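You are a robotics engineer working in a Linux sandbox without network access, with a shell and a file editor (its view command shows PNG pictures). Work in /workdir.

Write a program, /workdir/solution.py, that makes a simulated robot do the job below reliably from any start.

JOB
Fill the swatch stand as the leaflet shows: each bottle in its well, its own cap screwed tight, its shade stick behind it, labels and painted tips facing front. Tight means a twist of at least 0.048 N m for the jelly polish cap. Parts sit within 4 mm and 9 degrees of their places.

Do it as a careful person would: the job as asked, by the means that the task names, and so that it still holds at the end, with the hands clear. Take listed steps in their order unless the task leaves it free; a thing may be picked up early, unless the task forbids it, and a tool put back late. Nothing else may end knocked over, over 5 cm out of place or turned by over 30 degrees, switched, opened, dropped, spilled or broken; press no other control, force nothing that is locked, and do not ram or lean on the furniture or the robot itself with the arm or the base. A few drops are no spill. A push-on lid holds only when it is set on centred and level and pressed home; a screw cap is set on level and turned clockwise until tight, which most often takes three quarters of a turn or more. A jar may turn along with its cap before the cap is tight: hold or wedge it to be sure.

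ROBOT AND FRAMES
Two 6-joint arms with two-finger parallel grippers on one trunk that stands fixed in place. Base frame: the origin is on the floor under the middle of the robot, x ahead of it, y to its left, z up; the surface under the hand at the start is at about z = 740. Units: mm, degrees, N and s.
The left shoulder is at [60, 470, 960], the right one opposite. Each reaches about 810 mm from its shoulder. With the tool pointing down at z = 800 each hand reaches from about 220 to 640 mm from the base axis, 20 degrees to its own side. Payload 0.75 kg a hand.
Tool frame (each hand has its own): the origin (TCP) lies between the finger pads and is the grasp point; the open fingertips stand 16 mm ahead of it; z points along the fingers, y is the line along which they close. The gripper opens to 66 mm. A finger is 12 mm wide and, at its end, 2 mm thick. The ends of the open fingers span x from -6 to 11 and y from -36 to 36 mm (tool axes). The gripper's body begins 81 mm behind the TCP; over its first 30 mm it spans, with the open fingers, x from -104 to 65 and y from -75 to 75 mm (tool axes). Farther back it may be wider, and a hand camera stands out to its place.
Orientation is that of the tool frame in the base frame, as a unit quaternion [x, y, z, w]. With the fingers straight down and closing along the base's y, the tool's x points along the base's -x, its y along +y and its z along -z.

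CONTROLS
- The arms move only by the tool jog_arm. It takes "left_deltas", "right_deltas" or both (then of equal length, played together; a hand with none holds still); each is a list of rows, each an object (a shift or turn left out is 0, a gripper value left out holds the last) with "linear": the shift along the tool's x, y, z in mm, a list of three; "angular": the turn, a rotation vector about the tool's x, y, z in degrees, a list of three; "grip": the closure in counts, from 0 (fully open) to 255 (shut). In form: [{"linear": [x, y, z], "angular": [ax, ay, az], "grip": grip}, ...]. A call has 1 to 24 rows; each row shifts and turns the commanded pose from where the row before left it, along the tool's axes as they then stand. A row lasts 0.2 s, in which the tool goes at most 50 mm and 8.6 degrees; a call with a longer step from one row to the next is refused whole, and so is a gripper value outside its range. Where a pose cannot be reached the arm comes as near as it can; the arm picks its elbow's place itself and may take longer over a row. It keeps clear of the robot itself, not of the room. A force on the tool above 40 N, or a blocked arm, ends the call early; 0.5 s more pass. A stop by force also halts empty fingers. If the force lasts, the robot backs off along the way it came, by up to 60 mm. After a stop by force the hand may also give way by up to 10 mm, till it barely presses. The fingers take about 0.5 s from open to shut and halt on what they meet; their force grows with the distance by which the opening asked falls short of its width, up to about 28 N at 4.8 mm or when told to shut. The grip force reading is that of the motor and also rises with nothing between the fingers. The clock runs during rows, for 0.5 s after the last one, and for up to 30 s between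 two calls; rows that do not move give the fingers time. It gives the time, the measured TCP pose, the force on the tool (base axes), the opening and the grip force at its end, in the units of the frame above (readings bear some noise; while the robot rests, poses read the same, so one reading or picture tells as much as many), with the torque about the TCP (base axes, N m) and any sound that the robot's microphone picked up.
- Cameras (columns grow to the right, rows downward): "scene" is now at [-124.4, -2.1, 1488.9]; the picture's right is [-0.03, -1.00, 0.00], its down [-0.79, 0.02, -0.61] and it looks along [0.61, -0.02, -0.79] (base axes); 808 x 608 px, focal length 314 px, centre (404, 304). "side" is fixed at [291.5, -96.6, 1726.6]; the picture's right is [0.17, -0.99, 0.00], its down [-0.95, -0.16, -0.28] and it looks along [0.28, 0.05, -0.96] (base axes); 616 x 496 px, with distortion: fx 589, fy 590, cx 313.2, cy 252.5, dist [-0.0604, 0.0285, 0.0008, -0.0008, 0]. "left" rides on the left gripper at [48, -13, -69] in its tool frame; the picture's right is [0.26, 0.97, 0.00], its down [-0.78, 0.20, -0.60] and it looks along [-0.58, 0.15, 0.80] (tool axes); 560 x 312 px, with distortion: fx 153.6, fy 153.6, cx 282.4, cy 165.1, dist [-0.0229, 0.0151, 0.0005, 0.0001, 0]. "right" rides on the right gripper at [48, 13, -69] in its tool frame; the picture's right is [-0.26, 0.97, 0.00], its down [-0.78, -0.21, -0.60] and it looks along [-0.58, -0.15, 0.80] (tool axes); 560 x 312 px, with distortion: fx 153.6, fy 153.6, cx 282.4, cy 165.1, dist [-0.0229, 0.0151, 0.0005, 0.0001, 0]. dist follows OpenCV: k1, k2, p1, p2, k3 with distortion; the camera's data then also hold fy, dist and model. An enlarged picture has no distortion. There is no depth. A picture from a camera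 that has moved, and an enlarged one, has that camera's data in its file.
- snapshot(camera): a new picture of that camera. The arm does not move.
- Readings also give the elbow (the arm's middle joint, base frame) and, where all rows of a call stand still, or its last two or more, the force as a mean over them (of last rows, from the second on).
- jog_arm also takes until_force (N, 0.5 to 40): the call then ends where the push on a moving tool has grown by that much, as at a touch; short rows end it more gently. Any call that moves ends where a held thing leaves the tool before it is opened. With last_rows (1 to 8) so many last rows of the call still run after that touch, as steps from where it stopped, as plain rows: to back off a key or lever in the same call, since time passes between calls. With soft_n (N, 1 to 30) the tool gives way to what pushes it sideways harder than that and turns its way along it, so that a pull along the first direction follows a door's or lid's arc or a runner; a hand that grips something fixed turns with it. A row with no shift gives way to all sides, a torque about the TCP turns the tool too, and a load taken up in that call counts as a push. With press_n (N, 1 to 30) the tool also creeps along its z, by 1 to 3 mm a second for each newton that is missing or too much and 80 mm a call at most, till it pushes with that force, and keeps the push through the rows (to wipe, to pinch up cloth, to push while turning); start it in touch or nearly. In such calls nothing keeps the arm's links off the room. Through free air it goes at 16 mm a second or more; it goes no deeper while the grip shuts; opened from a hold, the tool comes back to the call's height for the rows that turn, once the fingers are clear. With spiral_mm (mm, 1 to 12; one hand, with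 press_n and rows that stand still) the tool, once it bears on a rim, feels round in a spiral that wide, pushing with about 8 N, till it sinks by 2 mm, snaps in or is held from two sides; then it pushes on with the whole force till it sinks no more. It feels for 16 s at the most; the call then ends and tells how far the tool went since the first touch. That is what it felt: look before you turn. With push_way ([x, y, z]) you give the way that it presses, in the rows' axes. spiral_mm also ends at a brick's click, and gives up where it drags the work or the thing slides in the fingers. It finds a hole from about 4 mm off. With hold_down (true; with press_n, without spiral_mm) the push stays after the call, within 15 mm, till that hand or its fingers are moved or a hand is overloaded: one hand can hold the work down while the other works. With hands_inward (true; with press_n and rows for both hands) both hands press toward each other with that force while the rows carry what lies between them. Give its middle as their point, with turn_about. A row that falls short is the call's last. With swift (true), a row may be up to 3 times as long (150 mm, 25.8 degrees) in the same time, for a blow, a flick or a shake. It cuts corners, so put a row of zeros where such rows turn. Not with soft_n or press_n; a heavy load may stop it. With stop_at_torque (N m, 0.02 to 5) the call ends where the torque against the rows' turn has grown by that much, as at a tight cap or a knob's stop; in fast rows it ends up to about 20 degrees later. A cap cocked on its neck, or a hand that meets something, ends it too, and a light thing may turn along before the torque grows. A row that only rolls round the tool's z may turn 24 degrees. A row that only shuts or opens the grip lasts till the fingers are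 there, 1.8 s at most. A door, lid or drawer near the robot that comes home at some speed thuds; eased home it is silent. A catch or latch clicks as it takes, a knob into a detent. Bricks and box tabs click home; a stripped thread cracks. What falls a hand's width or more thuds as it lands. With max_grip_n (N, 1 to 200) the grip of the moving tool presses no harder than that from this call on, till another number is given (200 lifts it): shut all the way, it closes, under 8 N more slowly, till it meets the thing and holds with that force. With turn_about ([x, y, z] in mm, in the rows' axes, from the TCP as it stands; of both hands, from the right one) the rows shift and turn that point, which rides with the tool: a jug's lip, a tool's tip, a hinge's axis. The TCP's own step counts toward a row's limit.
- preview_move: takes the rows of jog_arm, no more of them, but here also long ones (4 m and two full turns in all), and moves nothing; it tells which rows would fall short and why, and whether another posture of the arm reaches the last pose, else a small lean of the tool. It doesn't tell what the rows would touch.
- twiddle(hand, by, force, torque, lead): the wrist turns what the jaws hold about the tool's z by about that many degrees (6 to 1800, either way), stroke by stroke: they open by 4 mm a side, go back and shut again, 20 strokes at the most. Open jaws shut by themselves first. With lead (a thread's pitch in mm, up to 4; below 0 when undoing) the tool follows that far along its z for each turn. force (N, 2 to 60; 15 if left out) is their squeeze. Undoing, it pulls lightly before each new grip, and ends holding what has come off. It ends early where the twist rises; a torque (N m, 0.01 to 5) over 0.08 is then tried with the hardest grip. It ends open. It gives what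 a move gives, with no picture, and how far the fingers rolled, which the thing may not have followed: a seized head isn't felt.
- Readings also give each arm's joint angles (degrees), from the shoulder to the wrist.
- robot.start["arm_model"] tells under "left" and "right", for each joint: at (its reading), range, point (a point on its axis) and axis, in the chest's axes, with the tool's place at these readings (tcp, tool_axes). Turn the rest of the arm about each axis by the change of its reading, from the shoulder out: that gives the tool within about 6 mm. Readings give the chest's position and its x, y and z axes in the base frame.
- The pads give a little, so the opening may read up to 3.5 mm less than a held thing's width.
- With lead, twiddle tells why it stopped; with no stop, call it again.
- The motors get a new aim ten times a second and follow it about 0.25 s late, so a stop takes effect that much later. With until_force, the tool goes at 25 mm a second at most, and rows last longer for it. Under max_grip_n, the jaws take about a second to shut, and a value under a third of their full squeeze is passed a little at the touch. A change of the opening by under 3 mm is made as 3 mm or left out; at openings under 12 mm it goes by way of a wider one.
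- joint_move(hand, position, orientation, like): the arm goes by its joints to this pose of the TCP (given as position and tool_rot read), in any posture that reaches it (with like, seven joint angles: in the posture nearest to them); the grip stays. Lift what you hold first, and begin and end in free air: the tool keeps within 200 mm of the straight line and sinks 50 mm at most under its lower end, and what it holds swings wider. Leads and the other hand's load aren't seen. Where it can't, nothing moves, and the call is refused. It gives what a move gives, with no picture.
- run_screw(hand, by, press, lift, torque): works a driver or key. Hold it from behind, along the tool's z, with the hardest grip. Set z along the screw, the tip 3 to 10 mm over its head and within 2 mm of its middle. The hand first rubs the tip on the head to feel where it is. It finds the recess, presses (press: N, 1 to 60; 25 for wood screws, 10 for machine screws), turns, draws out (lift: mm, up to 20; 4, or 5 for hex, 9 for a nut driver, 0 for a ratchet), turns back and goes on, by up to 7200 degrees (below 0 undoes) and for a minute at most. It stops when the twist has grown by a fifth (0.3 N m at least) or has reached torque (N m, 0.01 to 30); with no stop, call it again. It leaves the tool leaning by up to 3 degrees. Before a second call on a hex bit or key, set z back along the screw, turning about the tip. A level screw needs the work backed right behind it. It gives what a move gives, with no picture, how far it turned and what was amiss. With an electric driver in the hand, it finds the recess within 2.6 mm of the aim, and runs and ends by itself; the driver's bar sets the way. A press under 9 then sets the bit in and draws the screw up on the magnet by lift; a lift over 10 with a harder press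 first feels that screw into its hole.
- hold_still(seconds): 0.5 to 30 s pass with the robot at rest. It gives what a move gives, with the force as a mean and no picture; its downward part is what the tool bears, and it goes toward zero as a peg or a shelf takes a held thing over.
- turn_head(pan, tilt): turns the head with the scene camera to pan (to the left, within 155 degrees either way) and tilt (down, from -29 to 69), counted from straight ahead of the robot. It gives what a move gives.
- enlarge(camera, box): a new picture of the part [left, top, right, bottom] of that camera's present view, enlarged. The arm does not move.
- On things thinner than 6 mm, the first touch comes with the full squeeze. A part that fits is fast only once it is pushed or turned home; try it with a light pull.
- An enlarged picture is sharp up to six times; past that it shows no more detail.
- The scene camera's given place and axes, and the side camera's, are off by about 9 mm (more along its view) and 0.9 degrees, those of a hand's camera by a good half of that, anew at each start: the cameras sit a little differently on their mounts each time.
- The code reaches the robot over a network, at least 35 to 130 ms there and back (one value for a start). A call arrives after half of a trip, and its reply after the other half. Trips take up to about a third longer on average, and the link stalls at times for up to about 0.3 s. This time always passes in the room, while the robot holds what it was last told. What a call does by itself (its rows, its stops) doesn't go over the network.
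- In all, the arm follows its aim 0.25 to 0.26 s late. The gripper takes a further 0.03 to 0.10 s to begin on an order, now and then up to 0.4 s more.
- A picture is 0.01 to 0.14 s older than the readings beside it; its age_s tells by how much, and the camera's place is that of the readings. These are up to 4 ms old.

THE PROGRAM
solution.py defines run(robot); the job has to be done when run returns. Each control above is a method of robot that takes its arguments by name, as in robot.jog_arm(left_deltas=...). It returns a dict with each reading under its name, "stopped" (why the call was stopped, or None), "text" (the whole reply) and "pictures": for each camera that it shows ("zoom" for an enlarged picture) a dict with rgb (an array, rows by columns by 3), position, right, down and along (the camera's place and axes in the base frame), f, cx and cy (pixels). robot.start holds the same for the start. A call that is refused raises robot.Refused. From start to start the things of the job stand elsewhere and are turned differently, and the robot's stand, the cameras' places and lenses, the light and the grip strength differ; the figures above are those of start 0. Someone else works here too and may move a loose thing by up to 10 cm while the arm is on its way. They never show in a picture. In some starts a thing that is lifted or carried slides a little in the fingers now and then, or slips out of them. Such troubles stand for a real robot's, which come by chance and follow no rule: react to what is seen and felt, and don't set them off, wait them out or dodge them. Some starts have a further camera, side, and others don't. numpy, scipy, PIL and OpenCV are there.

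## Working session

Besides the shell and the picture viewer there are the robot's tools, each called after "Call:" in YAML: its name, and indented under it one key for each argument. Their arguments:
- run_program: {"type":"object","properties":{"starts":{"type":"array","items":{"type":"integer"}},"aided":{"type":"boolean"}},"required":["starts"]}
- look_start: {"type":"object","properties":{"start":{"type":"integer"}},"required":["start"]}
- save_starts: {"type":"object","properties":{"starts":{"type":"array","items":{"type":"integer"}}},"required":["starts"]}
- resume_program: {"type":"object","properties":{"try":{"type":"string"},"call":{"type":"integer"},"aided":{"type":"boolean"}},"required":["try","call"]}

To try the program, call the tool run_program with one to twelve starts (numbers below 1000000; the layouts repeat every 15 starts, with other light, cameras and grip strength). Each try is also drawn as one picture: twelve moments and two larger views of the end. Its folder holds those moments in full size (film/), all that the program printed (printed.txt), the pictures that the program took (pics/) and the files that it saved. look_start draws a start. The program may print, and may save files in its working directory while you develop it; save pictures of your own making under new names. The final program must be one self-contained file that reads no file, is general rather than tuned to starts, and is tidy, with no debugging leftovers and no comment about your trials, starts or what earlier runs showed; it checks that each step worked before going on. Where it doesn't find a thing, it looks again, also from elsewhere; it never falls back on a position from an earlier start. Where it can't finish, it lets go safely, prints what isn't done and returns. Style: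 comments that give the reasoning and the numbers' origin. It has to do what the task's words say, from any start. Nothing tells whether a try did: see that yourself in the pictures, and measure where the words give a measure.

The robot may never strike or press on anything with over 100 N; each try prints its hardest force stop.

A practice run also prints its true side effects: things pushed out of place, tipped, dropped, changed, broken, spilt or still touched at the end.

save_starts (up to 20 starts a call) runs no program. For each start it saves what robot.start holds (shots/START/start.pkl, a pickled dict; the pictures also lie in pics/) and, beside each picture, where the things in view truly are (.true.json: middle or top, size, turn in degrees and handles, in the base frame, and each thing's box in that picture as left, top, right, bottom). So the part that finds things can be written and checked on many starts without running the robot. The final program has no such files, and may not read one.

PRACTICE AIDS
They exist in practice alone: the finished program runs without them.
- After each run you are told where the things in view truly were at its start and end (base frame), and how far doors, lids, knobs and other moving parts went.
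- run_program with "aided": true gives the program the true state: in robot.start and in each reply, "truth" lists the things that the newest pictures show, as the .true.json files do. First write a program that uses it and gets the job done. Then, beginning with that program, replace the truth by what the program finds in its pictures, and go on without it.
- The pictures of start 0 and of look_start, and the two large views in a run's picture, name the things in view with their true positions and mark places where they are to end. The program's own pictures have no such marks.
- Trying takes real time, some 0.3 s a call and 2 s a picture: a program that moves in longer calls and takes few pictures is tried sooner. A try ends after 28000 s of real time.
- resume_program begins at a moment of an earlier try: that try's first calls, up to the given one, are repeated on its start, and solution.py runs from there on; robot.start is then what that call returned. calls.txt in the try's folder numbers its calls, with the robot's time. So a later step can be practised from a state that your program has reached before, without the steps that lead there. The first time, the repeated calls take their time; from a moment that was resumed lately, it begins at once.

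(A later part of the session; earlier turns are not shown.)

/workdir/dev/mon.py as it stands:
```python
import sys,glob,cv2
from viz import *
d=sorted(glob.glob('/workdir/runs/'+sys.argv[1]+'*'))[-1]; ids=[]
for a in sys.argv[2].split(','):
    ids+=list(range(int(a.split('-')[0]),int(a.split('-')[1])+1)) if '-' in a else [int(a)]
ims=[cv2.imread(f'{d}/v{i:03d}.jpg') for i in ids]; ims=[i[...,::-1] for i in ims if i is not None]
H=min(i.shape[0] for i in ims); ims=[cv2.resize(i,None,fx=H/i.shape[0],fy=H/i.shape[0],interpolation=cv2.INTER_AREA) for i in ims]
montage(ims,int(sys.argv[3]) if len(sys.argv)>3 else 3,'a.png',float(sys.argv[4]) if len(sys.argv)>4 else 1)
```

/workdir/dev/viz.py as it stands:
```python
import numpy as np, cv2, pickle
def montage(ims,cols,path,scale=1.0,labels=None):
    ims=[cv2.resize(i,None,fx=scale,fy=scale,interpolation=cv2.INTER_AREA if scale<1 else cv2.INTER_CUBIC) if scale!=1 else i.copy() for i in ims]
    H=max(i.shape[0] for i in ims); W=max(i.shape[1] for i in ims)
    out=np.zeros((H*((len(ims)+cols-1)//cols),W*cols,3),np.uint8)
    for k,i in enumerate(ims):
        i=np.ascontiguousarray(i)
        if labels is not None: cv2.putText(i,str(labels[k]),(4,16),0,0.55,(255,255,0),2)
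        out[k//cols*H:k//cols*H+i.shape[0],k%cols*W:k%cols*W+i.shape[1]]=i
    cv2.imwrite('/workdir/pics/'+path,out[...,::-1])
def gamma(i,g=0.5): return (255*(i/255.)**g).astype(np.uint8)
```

```bash
cd /workdir; cut -c1-230 runs/021_start102/out.txt
```

```text
FIND #8 [0, 1, 2] b1:8[-11 235 -24   0   0  -3] b2:10[-56 172 -24   0   0 -35] b3:9[-11 280 -24   0   0  -1] b4:9[-61 280 -24   0   0   0] b5:6[ -6 178 -24   0   0  90] b6:9[-61 235 -24   0   0   1] c1:8 c2:10 c3:9 c4:10 c5:9 c6:8
mount left 1.00 [-0.1  2.2 -0.2  3.1  1.6 -9. ]
  cal 3 99894 [ 2.3 -5.9 -3.1 -4.3 -9.7 12.8] bias [ 0.2 -0.3 -0.6 -5.3 -1.7 -2.4] base [601.8 -30.1 779.7   0.    0.    1.4] stand [-0.3  0.1 -0. ]
  cal 4 99.57 [ 0.1 -0.3  0.2 -1.9  1.4 -1.2] bias [ 0.2 -0.5 -0.1 -5.2 -2.  -2.8] base [601.9 -31.6 780.3   0.1   0.    0.9] stand [-0.2  0.1 -0. ]
  cal 5 8976. [-0.6  0.2  0.2 -0.2  0.1  0.3] bias [ 0.2 -0.7  0.1 -4.9 -2.1 -2.8] base [601.  -32.  779.8   0.1   0.    0.8] stand [-0.  -0.1 -0. ]
  cal 6 99.5. [ 0.4 -0.3 -0.   1.1  1.3  0.2] bias [ 0.2 -0.7  0.  -5.1 -2.  -2.6] base [601.4 -32.2 780.4   0.1   0.1   1. ] stand [-0. -0. -0.]
mount right 1.00 [ 0.8  0.9 -0.  -0.7  2.6  0.7]
  cal 7 99956 [-0.3 -3.3  1.4 -4.7  3.2 13.2] bias [ 0.1 -0.6 -0.5 -2.6 -1.5 -0.9] base [594.  -53.9 780.    0.   -0.    0.3] stand [ 0.  0. -0.]
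  cal 8 89805 [ 0.  -0.8  0.1 -1.4 -1.   0.3] bias [ 0.  -1.  -0.7 -2.8 -1.1 -1.3] base [594.  -54.2 784.7   0.1   0.    0.6] stand [0.  0.1 0. ]
  cal 9 989.5 [ 1.   0.3 -0.3 -0.2  0.2  0.9] bias [ 0.  -1.2 -0.4 -2.5 -1.1 -0.9] base [592.7 -54.5 783.6   0.1   0.1   0.3] stand [ 0.1  0.1 -0. ]
  cal 10 989.4 [-0.1 -0.1  0.3  1.6 -1.1  0.1] bias [ 0.1 -0.9 -0.7 -2.5 -1.  -0.8] base [593.8 -53.5 783.2   0.1   0.    0.1] stand [0. 0. 0.]
TAKE stick 01 Snow  #38 clock 80 real 95 cpu 24 stand [0. 0. 0.]
 plan right tilt 52 res 11 elbow 79 [  84. -195.  -22.   -2.   -0.   -2.]  cpu 0.2
  see 11 #41 kit 9...7 2.6 0.91 d [-0.2 -0.2 -0.8 -0.2 -0.   0.2] at [  84.3 -195.4  -21.8   -2.3    0.1   -3. ] TRUE-est [ 0.2  0.3 -0.2] y-90.0 t2
  see 12 #44 kit 9...6 0.8 0.93 d [ 0.   0.   0.1  0.   0.1 -0.1] at [  84.3 -195.3  -21.9   -2.2    0.1   -2.9] TRUE-est [ 0.2  0.2 -0.1] y-90.0 t2
  see 13 #47 kit 5...6 0.5 0.92 d [ 0.  -0.   0.1  0.   0.1 -0. ] at [  84.3 -195.2  -21.9   -2.3    0.1   -2.8] TRUE-est [ 0.2  0.2 -0.1] y-90.0 t2
  shut 9.60 23.50
  held 14 #52 kit 9...7 0.7 0.94 d [-0.3 -0.5  0.5  0.6  0.4 -0.2] at [  86.  -196.3    7.7   -3.     0.4   -2.3] TRUE-est [0.1 1.  0.4] y-90.0 t0
PUT stick 01 Snow  #52 clock 100 real 116 cpu 25 stand [0.  0.1 0. ]
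 plan right tilt 40 res 23 elbow 61 [ -39.  104.  -23.  -97.  -26.    0. -100.]  cpu 0.2
  held 15 #56 kit 98... 7.8 0.98 d [-0.2  0.9 -0.1 -4.3 -2.8 -6.9] at [ -47.5  100.   -14.5  -96.5  -26.2    1.8 -100. ] TRUE-est [-1.8 -0.9  0.7] y104.0 t90
  held 16 #58 kit 99... 1.5 0.96 d [-0.3 -0.  -0.1 -0.1 -1.6 -0. ] at [ -36.2  101.1  -10.2  -96.7  -25.4   -0.5 -100. ] TRUE-est [-1.   0.6  0.4] y104.0 t92
  held 17 #60 kit 99... 0.3 0.94 d [-0.2  0.1 -0.   0.1 -0.2 -0.3] at [ -38.9  105.2  -20.   -96.6  -25.7    0.2 -100. ] TRUE-est [-1.2  0.7  0.9] y104.0 t91
  press [ 0.  -0.5  0.3 -0.3  1.   3. ] at [-39.3 104.7 -22.3]
  see 18 #64 kit 99... 0.8 0.98 d [-0.1  1.2 -0.  -0.8  0.1 -0.8] at [ -40.1  104.8  -23.4  -96.4  -26.4    2.1 -100. ] TRUE-est [-1.2  0.4 -0.7] y105.0 t90
TAKE stick 01 Snow  #65 clock 125 real 151 cpu 27 stand [ 0.1  0.2 -0. ]
 plan left tilt 39 res 26 elbow 62 [ -40.  105.  -23.  -96.  -26.    2. -100.]  cpu 0.0
  see 19 #71 kit 97... 6.1 0.98 d [ 0.4  0.3 -0.5  0.  -0.2 -0.5] at [ -40.   104.6  -23.9  -96.7  -25.5    2.3 -100. ] TRUE-est [-1.1  0.2 -0.3] y105.0 t90
  see 20 #74 kit 99... 1.0 0.96 d [-0.2  0.4 -0.2  0.2 -0.1 -0.6] at [-39.9 104.4 -24.5 -96.7 -25.2   3.  -99.9] TRUE-est [-1.3  0.1 -0. ] y105.0 t90
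  see 21 #77 kit 99... 0.8 0.98 d [-0.2  0.1 -0.2  0.2 -0.2 -0.2] at [-39.7 104.3 -24.7 -96.8 -24.8   3.3 -99.9] TRUE-est [-1.4  0.1  0. ] y105.0 t90
  shut 9.40 22.30
  held 22 #80 kit 99... 0.5 0.94 d [-0.1  0.  -0.8  1.   0.5  0.7] at [-39.9 107.9   0.3 -97.1 -23.6   3.2 -99.9] TRUE-est [-1.  -0.1  0.1] y104.0 t90
PUT stick 01 Snow  #80 clock 155 real 174 cpu 28 stand [-1.   0.4 -0.1]
 plan left tilt 50 res 22 elbow 49 [ 44. 115. -18.   0.   0.  -0.] final cpu 0.0
  held 23 #84 kit 99.7. 1.7 0.86 d [-0.4 -0.8 -0.4 -1.  -1.1 -0. ] at [ 38.5 114.1  18.4  -0.1  -0.3  -0.4] TRUE-est [ 3.1  1.2 -1.4] y-90.0 t4
  held 24 #86 kit 99.7. 0.5 0.88 d [-0.1 -0.3  0.1 -0.1 -0.3  0.4] at [ 42.7 111.8  13.6  -0.3   0.8  -0.1] TRUE-est [ 3.1  1.5 -1.6] y-89.0 t4
  held 25 #88 kit 99.7. 0.3 0.92 d [ 0.1 -0.1 -0.  -0.2 -0.1  0.3] at [ 43.  113.6   7.3  -0.4   0.2  -0.2] TRUE-est [ 3.9  1.2 -2.3] y-89.0 t4
  press [ 0.2 -0.2 -0.   1.   0.4  1.4] at [ 43.3 114.6  -2.6]
  held 26 #90 kit 99.7. 0.4 0.88 d [ 0.  -0.1  0.1 -0.2 -0.2 -0.2] at [ 43.1 114.5  -2.8  -0.3  -0.2  -0.1] TRUE-est [ 4.7  1.7 -2.2] y-89.0 t4
  press [ 0.5 -0.2 -0.2 -0.4  0.3  5.5] at [ 43.9 114.5 -13.5]
  press [ 0.5 -0.6 -0.3  0.9 -0.3  8.2] at [ 45.3 113.9 -13.8]
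  press [ 0.4 -0.8 -0.4  2.4 -1.  11. ] at [ 46.7 113.2 -14. ]
PRINT Trying again, since stick 01 Snow does not go all the way down.
RECOVER  #93 clock 182 real 217 cpu 30 stand [-0.7 -0.7 -0.1]
LOOK_ROUND  #97 clock 188 real 227 cpu 31 stand [-0.7 -0.7 -0.1]
FIND #103 [27, 28, 29] b1:8[-11 235 -24   0   0  -2] b2:10[-56 172 -24   0   0 -36] b3:9[-11 280 -24   0   0  -1] b4:9[-61 280 -24   0   0   0] b5:6[ -6 178 -24   0   0  89] b6:9[-61 235 -24   0   0   2] c1:8 c2:10 c3:9 c4:10 c5:9
PUT stick 01 Snow  #103 clock 195 real 247 cpu 40 stand [ 0.9  0.5 -0.6]
 plan left tilt 49 res 19 elbow 46 [ 47. 115. -18.   0.   0.  -1.] final cpu 0.0
  held 30 #106 kit 99.8. 0.6 0.90 d [-0.8 -1.3 -0.9  1.3 -0.8  0.1] at [ 50.2 116.7  16.5  -1.3   0.1  -1.3] TRUE-est [ 3.4  0.2 -1.5] y-90.0 t2
  held 31 #108 kit 99.7. 0.7 0.89 d [-0.  -0.   0.1 -0.6  0.2  0.3] at [ 45.2 114.4   5.3  -0.3   0.1  -0.7] TRUE-est [ 3.5  0.5 -1.3] y-90.0 t3
  press [-0.4 -0.1  0.1  1.  -0.8  1.5] at [ 45.9 114.1  -2.5]
  held 32 #110 kit 89.7. 1.8 0.88 d [ 0.5 -0.3  0.2  0.5 -0.1 -1.5] at [ 46.4 114.   -4.   -0.4  -0.1  -0.3] TRUE-est [3.5 1.1 0. ] y-90.0 t4
  press [ 0.3  0.  -0.  -1.   0.5  1.3] at [ 45.3 114.7 -17.7]
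  see 33 #114 kit 99.7. 0.6 0.89/0.88 d [ 0.  -1.9  0.2 -1.1  0.3  0.6] at [ 45.1 114.4 -17.4  -1.9  -0.   -0.7] TRUE-est [ 3.1  1.6 -0.5] y-91.0 t1
TAKE stick 02 Coral  #115 clock 223 real 282 cpu 42 stand [-1.2 -0.1 -0.9]
PRINT Trying again, since there is no way to bring stick 02 Coral to its place.
RECOVER  #115 clock 223 real 282 cpu 42 stand [-1.2 -0.1 -0.9]
LOOK_ROUND  #119 clock 229 real 285 cpu 42 stand [-1.2 -0.1 -0.9]
FIND #125 [34, 35, 36] b1:8[-11 235 -24   0   0  -2] b2:10[-56 172 -24   0   0 -36] b3:9[-11 280 -24   0   0  -1] b4:9[-61 280 -24   0   0   0] b5:6[ -6 178 -24   0   0  89] b6:9[-61 235 -24   0   0   2] c1:8 c2:10 c3:9 c4:10 c5:9
TAKE stick 02 Coral  #125 clock 236 real 301 cpu 51 stand [ 0.9  0.5 -0.6]
PRINT Trying again, since there is no way to bring stick 02 Coral to its place.
RECOVER  #125 clock 236 real 301 cpu 51 stand [ 0.9  0.5 -0.6]
LOOK_ROUND  #127 clock 247 real 306 cpu 51 stand [ 0.9  0.5 -0.6]
FIND #131 [37, 38, 39] b1:8[-11 235 -24   1   0  -2] b2:10[-56 172 -24   0   0 -36] b3:9[-11 280 -24   0   0  -1] b4:9[-61 280 -24   0   0   0] b5:6[ -6 178 -24   0   0  89] b6:9[-61 235 -24   0   0   2] c1:8 c2:10 c3:9 c4:10 c5:9
TAKE stick 02 Coral  #131 clock 247 real 318 cpu 60 stand [ 0.9  0.5 -0.6]
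PRINT Trying again, since there is no way to bring stick 02 Coral to its place.
ABORT
END #131 clock 247 real 318 cpu 60 pics 51
```

```bash
cd /workdir; cut -c1-200 runs/021_start101/out.txt | tail -32
```

```text
  cal 6 99.7. [ 0.4 -0.6  0.   1.5 -0.5  0.7] bias [ 0.2 -0.  -0.5 -5.4 -1.5 -0. ] base [551.5 -86.6 776.5   0.1   0.1   0.8] stand [-0.3  0.3 -0.1]
mount right 1.00 [ 0.4  1.5  0.3  1.9 -2.6 -9.2]
  cal 7 9995. [  2.3  -2.3   1.8  17.6  -5.  -14.3] bias [-0.  -0.  -0.4  0.6 -2.8 -1.5] base [546.4 -94.8 772.5   0.    0.   -1.1] stand [-0.6 -0.1 -0.3]
  cal 8 79905 [-1.2 -0.4 -0.6  2.3 -2.6 -1.2] bias [-0.1 -0.5 -0.9  1.2 -1.6 -3.1] base [543.1 -93.3 779.4   0.2  -0.1  -0.2] stand [-0.5  0.5 -0.1]
  cal 9 899.6 [ 1.  -0.2 -0.3 -0.2  0.4  1.2] bias [-0.1 -0.5 -0.8  1.5 -1.8 -3.1] base [542.6 -93.  778.8   0.2  -0.1  -0.2] stand [-0.4  0.6 -0.1]
  cal 10 989.5 [ 0.   0.2  0.4 -1.2 -1.1 -0.8] bias [-0.2 -0.6 -0.7  1.5 -1.9 -3.5] base [542.3 -93.  778.7   0.2   0.    0. ] stand [-0.2  0.6 -0. ]
TAKE stick 01 Snow  #38 clock 73 real 81 cpu 18 stand [-0.2  0.6 -0. ]
 plan right tilt 52 res 9 elbow 98 [  84. -195.  -22.   -2.   -0.   -3.]  cpu 0.3
  see 11 #41 kit 9...7 1.9 0.85/0.85 d [-0.1 -0.1 -0.5  0.4  0.  -0.1] at [  84.2 -194.6  -22.1   -2.2   -0.1   -3.1] TRUE-est [ 0.1 -0.3  0.1] y-90.0 t2
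  see 12 #43 kit 9...7 0.6 0.83/0.85 d [-0.1 -0.1 -0.5  0.  -0.1  0.2] at [  84.3 -194.7  -21.9   -2.3    0.    -3.6] TRUE-est [ 0.2 -0.3 -0. ] y-90.0 t2
  see 13 #46 kit 9...6 0.7 0.86/0.84 d [-0.  -0.2 -0.4  0.1  0.1  0.1] at [  84.4 -194.6  -21.8   -2.5    0.1   -4. ] TRUE-est [ 0.3 -0.5 -0.1] y-90.0 t2
  shut 9.50 22.20
  held 14 #50 kit 9...8 0.6 0.84 d [-0.9 -2.1 -0.   1.   0.5  0.1] at [  86.7 -193.8    8.    -5.     0.8   -3.9] TRUE-est [ 1.2 -0.8  0.2] y-91.0 t1
PUT stick 01 Snow  #50 clock 91 real 102 cpu 20 stand [-0.2  0.9  0. ]
PRINT Trying again, since there is no way to bring stick 01 Snow to its place.
RECOVER  #50 clock 91 real 102 cpu 20 stand [-0.2  0.9  0. ]
LOOK_ROUND  #54 clock 96 real 109 cpu 20 stand [-0.2  0.9  0. ]
FIND #59 [15, 16, 17] b1:7[-11 235 -24   0   0  -2] b2:9[-61 190 -24   0   0   2] b3:9[  7 297 -24   0   0 105] b4:9[-61 280 -24   0   0  -2] b5:9[-11 190 -24   0   0   4] b6:9[-61 235 -24   0   0   2
PUT stick 01 Snow  #59 clock 102 real 123 cpu 23 stand [-0.5 -0.   0. ]
PRINT Trying again, since there is no way to bring stick 01 Snow to its place.
RECOVER  #59 clock 102 real 123 cpu 23 stand [-0.5 -0.   0. ]
LOOK_ROUND  #62 clock 108 real 128 cpu 23 stand [-0.5 -0.   0. ]
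FIND #66 [18, 19, 20] b1:8[-11 235 -24   0   0  -2] b2:10[-61 190 -24   0   0   2] b3:9[  8 297 -24   0   0 105] b4:9[-61 280 -24   0   0  -1] b5:9[-11 190 -24   0   0   4] b6:8[-61 235 -24   0   0   
PUT stick 01 Snow  #66 clock 108 real 134 cpu 26 stand [-0.5 -0.   0. ]
PRINT Trying again, since there is no way to bring stick 01 Snow to its place.
RECOVER  #66 clock 108 real 134 cpu 26 stand [-0.5 -0.   0. ]
LOOK_ROUND  #68 clock 113 real 137 cpu 26 stand [-0.5 -0.   0. ]
FIND #72 [21, 22, 23] b1:7[-11 235 -24   0   0  -2] b2:10[-61 190 -24  -1   0   2] b3:9[  8 297 -24   0   0 105] b4:9[-61 280 -24   0   0  -1] b5:9[-11 190 -24   0   0   4] b6:8[-61 235 -24   0   0   
PUT stick 01 Snow  #72 clock 113 real 144 cpu 30 stand [-0.5  0.   0. ]
PRINT Trying again, since there is no way to bring stick 01 Snow to its place.
ABORT
END #72 clock 113 real 144 cpu 30 pics 35
```

```bash
cd /workdir/dev; python mon.py 021_start102 13,14,21,22,25,26 2 1.4; cd ..; cut -c1-200 runs/021_start100/out.txt | sed -n '12,70p'
```

```text
TAKE stick 01 Snow  #38 clock 73 real 85 cpu 19 stand [ 0.3 -0.1 -0. ]
 plan right tilt 53 res 13 elbow 93 [  84. -195.  -22.   -3.    0.   -2.]  cpu 0.2
  see 11 #41 kit 9...6 1.1 0.88/0.88 d [-0.  -0.1 -0.4  0.1 -0.1  0.4] at [  84.3 -195.4  -21.7   -3.1    0.2   -2.4] TRUE-est [ 0.9  0.2 -0.3] y-90.0 t2
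  see 12 #43 kit 9...6 0.4 0.87/0.89 d [-0.1 -0.1 -0.   0.1 -0.1 -0. ] at [  84.4 -195.5  -21.7   -3.2    0.4   -2.5] TRUE-est [ 0.8  0.2 -0.2] y-90.0 t2
  see 13 #46 kit 9...6 0.2 0.86/0.87 d [ 0.   0.2  0.5  0.1  0.  -0.4] at [  84.5 -195.5  -22.1   -3.     0.3   -2. ] TRUE-est [0.6 0.2 0.1] y-90.0 t2
  shut 9.40 22.00
  held 14 #52 kit 9...6 0.3 0.90 d [ 0.3 -1.1  0.8  1.9 -0.6 -0.1] at [  87.  -195.7    4.8   -4.    -0.3   -1.5] TRUE-est [ 0.  -0.   0.4] y-90.0 t3
PUT stick 01 Snow  #52 clock 93 real 106 cpu 21 stand [ 0.3 -0.  -0. ]
 plan right tilt 41 res 36 elbow 72 [ -39.  -10.  -23.  -97.   26.    0. -100.]  cpu 0.3
  held 15 #56 kit 99... 3.6 0.98 d [-0.2  0.9 -0.2 -2.3 -1.3 -3.9] at [ -41.3  -12.4   -6.9  -96.6   25.9   -0.3 -100. ] TRUE-est [-0.9  0.5  1.1] y75.0 t91
  held 16 #58 kit 99... 0.2 0.99 d [-0.1  0.3  0.  -0.1  0.1 -0.1] at [ -36.7   -8.6  -11.6  -96.6   25.8    0.2 -100. ] TRUE-est [-0.5 -0.3  0.4] y75.0 t90
  held 17 #60 kit 99... 0.2 0.99 d [-0.   0.2  0.1  0.1  0.3 -0.2] at [ -40.4  -11.8  -22.1  -96.6   26.     0.9 -100. ] TRUE-est [-0.9 -0.2  0.7] y75.0 t90
  press [-0.2 -0.4  0.2  0.1 -0.1  2.6] at [-38.9  -9.8 -22.7]
  see 18 #65 kit 99... 0.2 0.97 d [ 0.7  1.6  0.1 -0.1  0.2 -1.4] at [ -39.    -9.5  -24.   -96.7   25.4    2.9 -100. ] TRUE-est [-1.2 -0.1 -0.5] y75.0 t90
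TAKE stick 01 Snow  #66 clock 118 real 139 cpu 23 stand [0.1 0.  0. ]
 plan left tilt 38 res 26 elbow 67 [ -39.  -10.  -24.  -97.   25.    3. -100.]  cpu 0.0
  see 19 #72 kit 998.. 5.2 0.98 d [ 0.  -0.  -0.2 -0.  -0.2  0.2] at [ -39.    -9.7  -23.8  -96.6   25.6    2.9 -100. ] TRUE-est [-1.2 -0.1 -0.6] y75.0 t90
  see 20 #75 kit 999.. 1.2 0.97 d [ 0.  -0.1 -0.5 -0.1  0.1 -0. ] at [ -39.1   -9.6  -23.9  -96.4   26.4    2.8 -100. ] TRUE-est [-1.2 -0.6 -0.6] y75.0 t90
  see 21 #78 kit 99... 0.6 0.97 d [-0.1  0.1 -0.2  0.  -0.2 -0.2] at [ -39.    -9.8  -24.   -96.3   26.8    3.  -100. ] TRUE-est [-1.3 -0.6 -0.5] y75.0 t90
  shut 9.40 22.90
  held 22 #81 kit 999.. 0.4 0.94 d [-0.2  0.1 -0.1  1.2  0.4  0.3] at [-38.4  -8.1   3.2 -96.2  27.1   3.4 -99.9] TRUE-est [-1.  -0.5  0.1] y75.0 t90
PUT stick 01 Snow  #81 clock 149 real 162 cpu 24 stand [-0. -0.  0.]
 plan left tilt 50 res 28 elbow 65 [ 45. 115. -18.   0.   0.   0.] final cpu 0.0
  held 23 #85 kit 99.6. 2.5 0.88 d [-0.1 -1.3  0.5  3.   1.2  0.4] at [ 44.5 118.3  16.7  -0.4  -0.3   1. ] TRUE-est [ 1.4 -0.1  0.3] y-89.0 t3
  held 24 #87 kit 89.7. 2.6 0.86 d [ 0.7 -0.5  1.1 -1.2 -0.6  1.1] at [ 41.7 115.    4.6  -0.5  -0.8   1.1] TRUE-est [ 3.3  0.7 -0.6] y-90.0 t3
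  press [ 0.1 -0.6 -0.5  1.7 -2.5  4.1] at [ 44.3 112.7   0.1]
  press [-0.4 -0.3  0.   1.2 -2.8  4.7] at [ 45.1 112.4   0.2]
  press [-0.8 -0.4 -0.1  2.3 -5.3  5.3] at [ 47.5 110.    0.3]
  press [-0.2 -0.1 -0.2  1.7 -2.4  2.5] at [ 48.2 112.9  -3. ]
  held 25 #92 kit 78.8. 0.6 0.91 d [ 0.5 -0.3  0.1  0.3  1.   0.4] at [ 48.6 113.9  -2.6  -0.4  -0.3  -0. ] TRUE-est [ 2.2  0.4 -0.4] y-92.0 t7
  press [ 0.1 -0.8 -0.7  3.2 -2.1  7.6] at [ 47.7 113.1 -11.4]
  press [ 0.3 -0.9 -0.8  3.1 -2.2 10.4] at [ 47.5 113.  -11.6]
  press [-0.  -1.1 -0.6  3.7 -2.7 13. ] at [ 48.2 112.6 -12. ]
PRINT Trying again, since stick 01 Snow does not go all the way down.
RECOVER  #95 clock 180 real 213 cpu 26 stand [-0.1  0.2  0. ]
LOOK_ROUND  #99 clock 186 real 223 cpu 26 stand [-0.1  0.2  0. ]
FIND #105 [26, 27, 28] b1:8[-11 235 -24   0   0  -1] b2:8[-48 187 -24   0   0 117] b3:8[-11 280 -24   0   0   0] b4:9[-61 280 -24   0   0   0] b5:6[  -6  180  -24    0    0 -167] b6:9[-61 235 -24   0 
PUT stick 01 Snow  #105 clock 192 real 237 cpu 29 stand [-0.4  0.  -0. ]
 plan left tilt 49 res 26 elbow 66 [ 44. 115. -18.   0.   0.  -0.] final cpu 0.0
  held 29 #108 kit 99.7. 1.6 0.89 d [ 0.3  0.2  0.8 -0.5  0.8  1.5] at [ 43.5 115.8  17.7   0.3  -1.    0.4] TRUE-est [ 2.8  0.  -0.7] y-89.0 t6
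  held 30 #110 kit 99.7. 0.4 0.88 d [ 0.1  0.1  0.  -0.4 -0.   0.2] at [ 41.2 116.9   2.4   0.4  -0.3   0. ] TRUE-est [ 2.9  0.4 -0.4] y-89.0 t6
  held 31 #112 kit 99.7. 0.3 0.83 d [ 0.1  0.1 -0.1 -0.1  0.3  0.2] at [ 41.7 113.1  14.1  -0.2   0.3   0. ] TRUE-est [ 4.   0.6 -0.1] y-89.0 t5
  held 32 #114 kit 89.7. 0.3 0.87 d [ 0.   0.   0.1 -0.1 -0.2  0.1] at [ 43.4 117.1   2.3  -0.   -0.2   0.1] TRUE-est [ 3.1  0.1 -0.3] y-89.0 t5
  held 33 #116 kit 99.8. 0.1 0.86 d [-0.   0.   0.1 -0.1  0.1  0.1] at [ 42.9 113.   12.5   0.   -0.1   0.4] TRUE-est [ 3.6 -0.  -0.5] y-89.0 t5
  held 34 #118 kit 89.7. 0.3 0.85 d [-0.   0.   0.1 -0.1 -0.2  0.2] at [ 41.8 116.2   2.9   0.1   0.1  -0.2] TRUE-est [ 3.6  0.7 -0.9] y-90.0 t5
  press [-0.2 -0.4 -0.5  1.3 -1.7  3.3] at [ 43.7 113.3  -0.7]
  press [-0.3  0.   0.   0.5 -0.9  2. ] at [ 44.2 114.1  -2.5]
  held 35 #121 kit 89.8. 0.1 0.91 d [-0.2  0.1  0.  -0.1 -0.2  0.1] at [ 44.1 113.9  -2.4   0.1   0.5  -0. ] TRUE-est [ 3.3  0.7 -0.6] y-89.0 t5
  press [-0.1 -0.4 -0.4  1.6 -1.   7.1] at [ 46.  114.2 -11.9]
  press [ 0.  -0.6 -0.5  2.7 -2.3 10.2] at [ 47.2 112.9 -11.8]
  press [ 0.  -1.2 -0.9  4.  -2.8 12.5] at [ 48.4 112.4 -12.5]
PRINT Trying again, since stick 01 Snow does not go all the way down.
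RECOVER  #124 clock 221 real 285 cpu 31 stand [-0.5  0.3 -0.1]
LOOK_ROUND  #127 clock 226 real 294 cpu 31 stand [-0.5  0.3 -0.1]
FIND #133 [36, 37, 38] b1:9[-11 235 -24   0   0  -1] b2:8[-48 187 -24   0   0 117] b3:9[-11 280 -24   0   0   0] b4:9[-61 280 -24   0   0   0] b5:6[  -6  180  -24    0    0 -167] b6:9[-61 235 -24   0 
PUT stick 01 Snow  #133 clock 232 real 307 cpu 34 stand [ 0.5  0.2 -0.4]
 plan left tilt 40 res 35 elbow 71 [ -39.  116.  -23.  -97.  -26.    0. -100.]  cpu 0.4
  held 39 #136 kit 99... 2.4 0.95 d [-0.4 -0.1  0.  -1.3 -0.2 -2. ] at [ -38.3  120.2   -8.6  -96.5  -26.1   -1.3 -100. ] TRUE-est [-1.  -1.2 -0.7] y106.0 t95
  held 40 #138 kit 99... 0.2 0.96 d [-0.1  0.1  0.  -0.1 -0.1  0. ] at [ -38.6  114.   -12.8  -96.6  -25.9    0.4 -100. ] TRUE-est [-1.6 -1.  -1.4] y106.0 t94
```

View /workdir/pics/a.png

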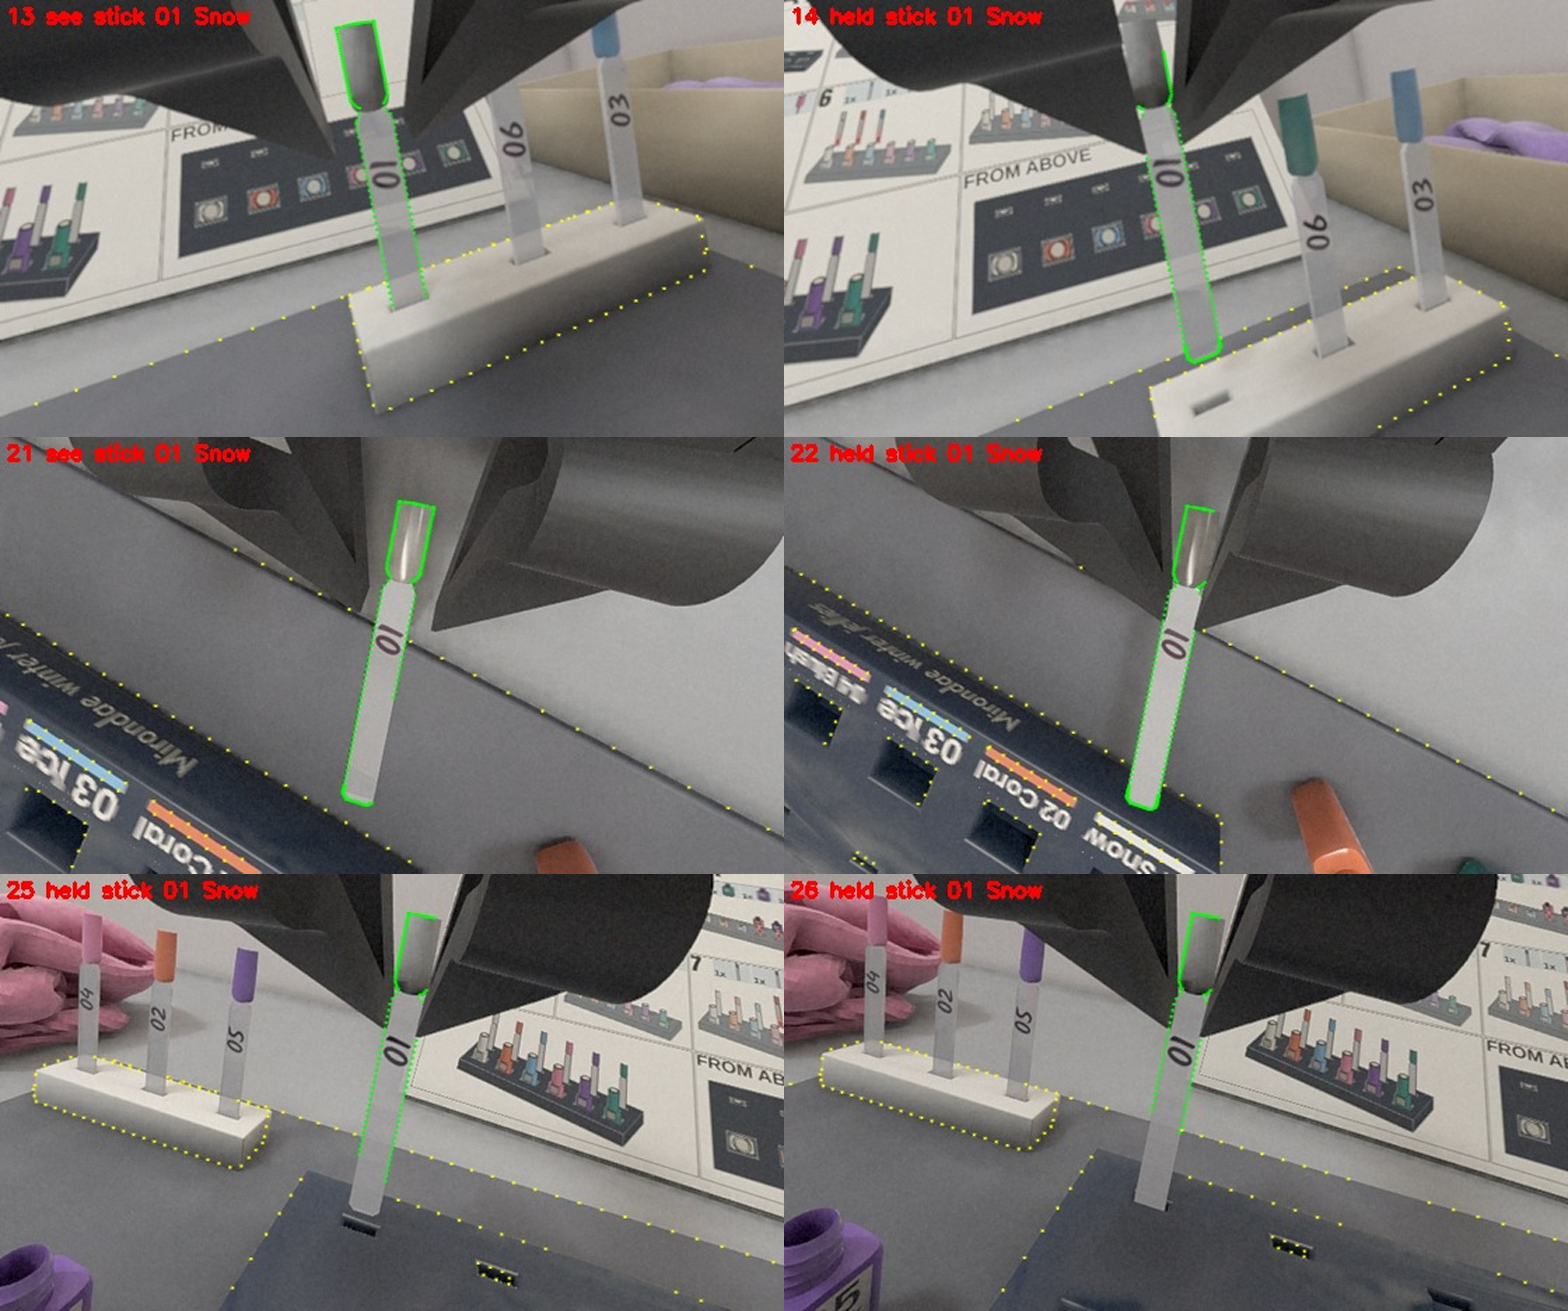

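```bash
cd /workdir; ls -d runs/01[7-9]* runs/020*; for d in runs/020*; do echo $d; cut -c1-130 $d/out.txt | head -56; break; done; cat dev/q2.py; head -5 runs/021_start100/calls.txt | cut -c1-400
```

```text
runs/017_start120
runs/017_start131
runs/018_start120
runs/018_start131
runs/019_start131
runs/020_start131
runs/020_start131
same [ 0.11 -0.31 -1.19  0.92  0.75 -0.84] [ 0.5 -1.5  9.7 -0.6 -0.3  0.4]
same [ 0.11 -0.31 -0.69  0.62  0.35 -0.64] [ 0.  -1.3  6.5 -0.4 -0.2  0. ]
same [ 0.01 -0.31 -0.19  0.52  0.35 -0.44] [-0.9  0.1  4.1 -0.2  0.1  0.1]
same [ 0.01 -0.31 -0.99  0.82  0.35 -0.84] [ 0.6 -2.1  9.4 -0.6 -0.3  0.1]
same [ 0.01 -0.31 -0.49  0.62  0.25 -0.54] [ 0.2 -1.2  6.3 -0.4 -0.2  0. ]
same [-0.09 -0.31 -0.79  0.62  0.25 -0.74] [ 1.1 -0.7  7.8 -0.6 -0.3  0.1]
shift [-0.09 -0.11 -1.29  0.82  0.35 -0.94] [ 2.3 -1.5  8.7 -0.6 -0.3  0.2]
shift [-0.07 -0.14 -0.62  0.59  0.15 -0.59] [ 1.2 -0.5  5.4 -0.4 -0.1  0. ]
shift [-0.05 -0.18 -1.16  0.76  0.35 -0.84] [ 1.7 -1.7  8.  -0.6 -0.3  0.1]
shift [-0.03 -0.21 -1.29  0.94  0.46 -0.99] [ 2.1 -1.9  9.4 -0.7 -0.3  0.1]
shift [-0.01 -0.24 -0.63  0.61  0.36 -0.54] [ 0.4 -0.4  5.5 -0.3 -0.1  0.4]
shift [ 0.01 -0.28 -0.27  0.28  0.06 -0.09] [-0.3 -0.6  4.7 -0.5 -0.2 -0. ]
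shift [ 0.03 -0.31 -0.2   0.35  0.17 -0.14] [-0.6 -0.3  5.  -0.5 -0.2  0.1]
shift [ 0.05 -0.35 -0.54  0.53  0.17 -0.49] [-0.  -1.4  7.  -0.5 -0.2 -0. ]
shift [ 0.07 -0.38 -0.67  0.6   0.37 -0.54] [ 0.1 -1.5  8.3 -0.6 -0.3  0.1]
shift [ 0.09 -0.32 -1.01  0.77  0.37 -0.79] [ 0.6 -2.2  9.  -0.6 -0.3  0.1]
down [ 0.01  1.48 -0.42  0.41  0.15 -0.24] [  0.   -0.3 -13.2   0.7   0.9   0.1]
down [ 0.01  1.31 -0.49  0.52  0.22 -0.41] [  0.   -0.3 -12.1   0.7   0.9   0.1]
down [ 0.01  1.24 -0.57  0.54  0.19 -0.47] [  0.1  -0.3 -10.9   0.7   0.8   0.2]
down [ 0.01  1.17 -0.64  0.55  0.26 -0.54] [ 0.2 -0.4 -9.8  0.6  0.8  0.1]
down [ 0.01  1.1  -0.61  0.57  0.24 -0.61] [ 0.  -0.4 -8.6  0.6  0.7  0.2]
down [ 0.01  1.03 -0.58  0.48  0.31 -0.48] [-0.2 -0.1 -8.3  0.5  0.7  0.1]
down [ 0.01  0.96 -0.55  0.6   0.38 -0.45] [-0.3  0.  -7.3  0.5  0.6  0.1]
down [ 0.01  0.89 -0.62  0.72  0.45 -0.62] [-0.3 -0.1 -6.2  0.5  0.6  0.1]
down [ 0.01  0.81 -0.69  0.73  0.41 -0.69] [-0.2 -0.3 -5.   0.4  0.6  0.2]
down [ 0.01  0.74 -0.75  0.65  0.38 -0.65] [ 0.2 -0.6 -3.6  0.2  0.5  0.3]
down [ 0.01  0.67 -0.82  0.67  0.35 -0.72] [ 0.3 -1.  -2.6  0.1  0.5  0.1]
down [ 0.01  0.6  -0.89  0.78  0.42 -0.79] [ 0.4 -0.9 -1.6  0.   0.5  0.2]
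down [ 0.01  0.52 -0.95  0.8   0.39 -0.76] [ 0.5 -1.1 -0.6 -0.   0.3  0.3]
down [ 0.01  0.45 -0.82  0.72  0.35 -0.53] [ 0.5 -0.8 -0.1 -0.1  0.2  0.4]
down [ 0.01  0.37 -0.48  0.43  0.22 -0.4 ] [ 0.  -0.4 -1.5  0.   0.2  0.2]
down [ 0.01  0.3  -0.44  0.55  0.29 -0.56] [-0.1 -0.3 -0.6  0.   0.3  0.2]
down [ 0.01  0.22 -0.5   0.67  0.25 -0.63] [ 0.  -0.3  0.4 -0.   0.2  0.3]
down [ 0.01  0.15 -0.57  0.58  0.32 -0.5 ] [ 0.2 -0.3  1.5 -0.1  0.1  0.2]
down [ 0.01  0.07 -0.63  0.7   0.28 -0.67] [ 0.3 -0.9  2.5 -0.2  0.1  0. ]
down [ 0.01 -0.01 -0.69  0.72  0.25 -0.84] [ 0.4 -0.9  3.5 -0.2  0.1  0. ]
back [ 0.01  0.09 -0.79  0.72  0.25 -0.84] [ 0.5 -0.9  3.4 -0.2  0.1  0. ]
back [-0.03  0.16 -0.91  0.77  0.24 -0.94] [ 1.2 -0.9  3.3 -0.2 -0.1  0. ]
back [-0.08  0.23 -1.04  0.73  0.23 -0.83] [ 1.9 -0.9  3.3 -0.3 -0.1  0.2]
back [-0.12  0.29 -1.06  0.78  0.23 -0.73] [ 2.2 -0.9  2.9 -0.4 -0.1  0.2]
back [-0.16  0.36 -0.89  0.53  0.22 -0.53] [ 1.9 -0.1  1.1 -0.3  0.1  0.2]
back [-0.2   0.43 -0.92  0.59  0.21 -0.63] [ 2.3 -0.1  0.8 -0.3  0.1  0.2]
back [-0.24  0.5  -0.94  0.64  0.21 -0.62] [ 2.6  0.2 -0.3 -0.1  0.2  0.4]
back [-0.18  0.56 -0.96  0.69  0.2  -0.62] [ 2.3 -0.3 -0.8 -0.2  0.2  0.1]
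back [-0.23  0.63 -0.89  0.65  0.09 -0.62] [ 2.4  0.3 -2.  -0.1  0.3  0.2]
back [-0.27  0.7  -0.91  0.7   0.08 -0.71] [ 2.4  0.5 -2.9  0.   0.3  0.2]
back [-0.21  0.76 -0.94  0.75  0.08 -0.71] [ 2.2 -0.1 -3.1  0.   0.5  0.2]
back [-0.25  0.83 -1.06  0.8   0.07 -0.81] [ 2.5 -0.1 -3.3  0.1  0.5  0.1]
back [-0.29  0.89 -1.18  0.86  0.06 -0.9 ] [ 2.9 -0.1 -3.4  0.1  0.5  0.2]
back [-0.34  0.96 -0.7   0.61  0.05 -0.6 ] [ 2.2  1.4 -6.6  0.3  0.5  0.2]
back [-0.38  1.03 -0.83  0.66  0.04 -0.69] [ 2.5  1.4 -6.8  0.4  0.6  0.3]
back [-0.32  1.09 -0.75  0.51  0.03 -0.49] [ 2.2  1.1 -7.5  0.3  0.6  0.2]
clock: 80.5
left_position: [562.1, 71.1, 920.3]
left_tool_rot: [0.0, 0.885, 0.003, 0.465]
left_force: [2.4, -3.0, -0.1]
from lib import *
st=pickle.load(open('../shots/0/start.pkl','rb'))
class R: start=st
for hand,side in (('left',1),):
    a=Arm(R,hand); pic=st['pictures'][hand]
    for h in (87,70,62):
        s=''
        for t in (28,36,44,52,60,68,75):
            cam=grasp_of(h,0,t,3)@a.mount; l=apply(inverse(cam),0*Z); px=pic['f']*l[:2]/l[2]+(pic['cx'],pic['cy'])
            s+=' t%d:%4.0f,%4.0f'%(t,*px)
        print(h,s)
for name,o in (('nom',(533.5,-48,772)),('+50',(583.5,-48,772)),('-50y',(533.5,-98,772))):
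  for h in (70,):
    for i in range(6):
        s=''
        for side in (1,-1):
            e=[joints_of(side,shift(np.array(o)+SLOTS[i])@grasp_of(h,-side*y,t,3))[2] for y in (0,15) for t in (36,44,52,60,68)]
            if max(e)>30: s+=' %s '%('L' if side>0 else 'R')+' '.join('%3.0f'%x for x in e)
        print(name,h,i+1,s)
1 3.9 s jog_arm
2 7.5 s jog_arm
3 8.7 s turn_head
4 8.8 s enlarge
5 18.3 s enlarge
```

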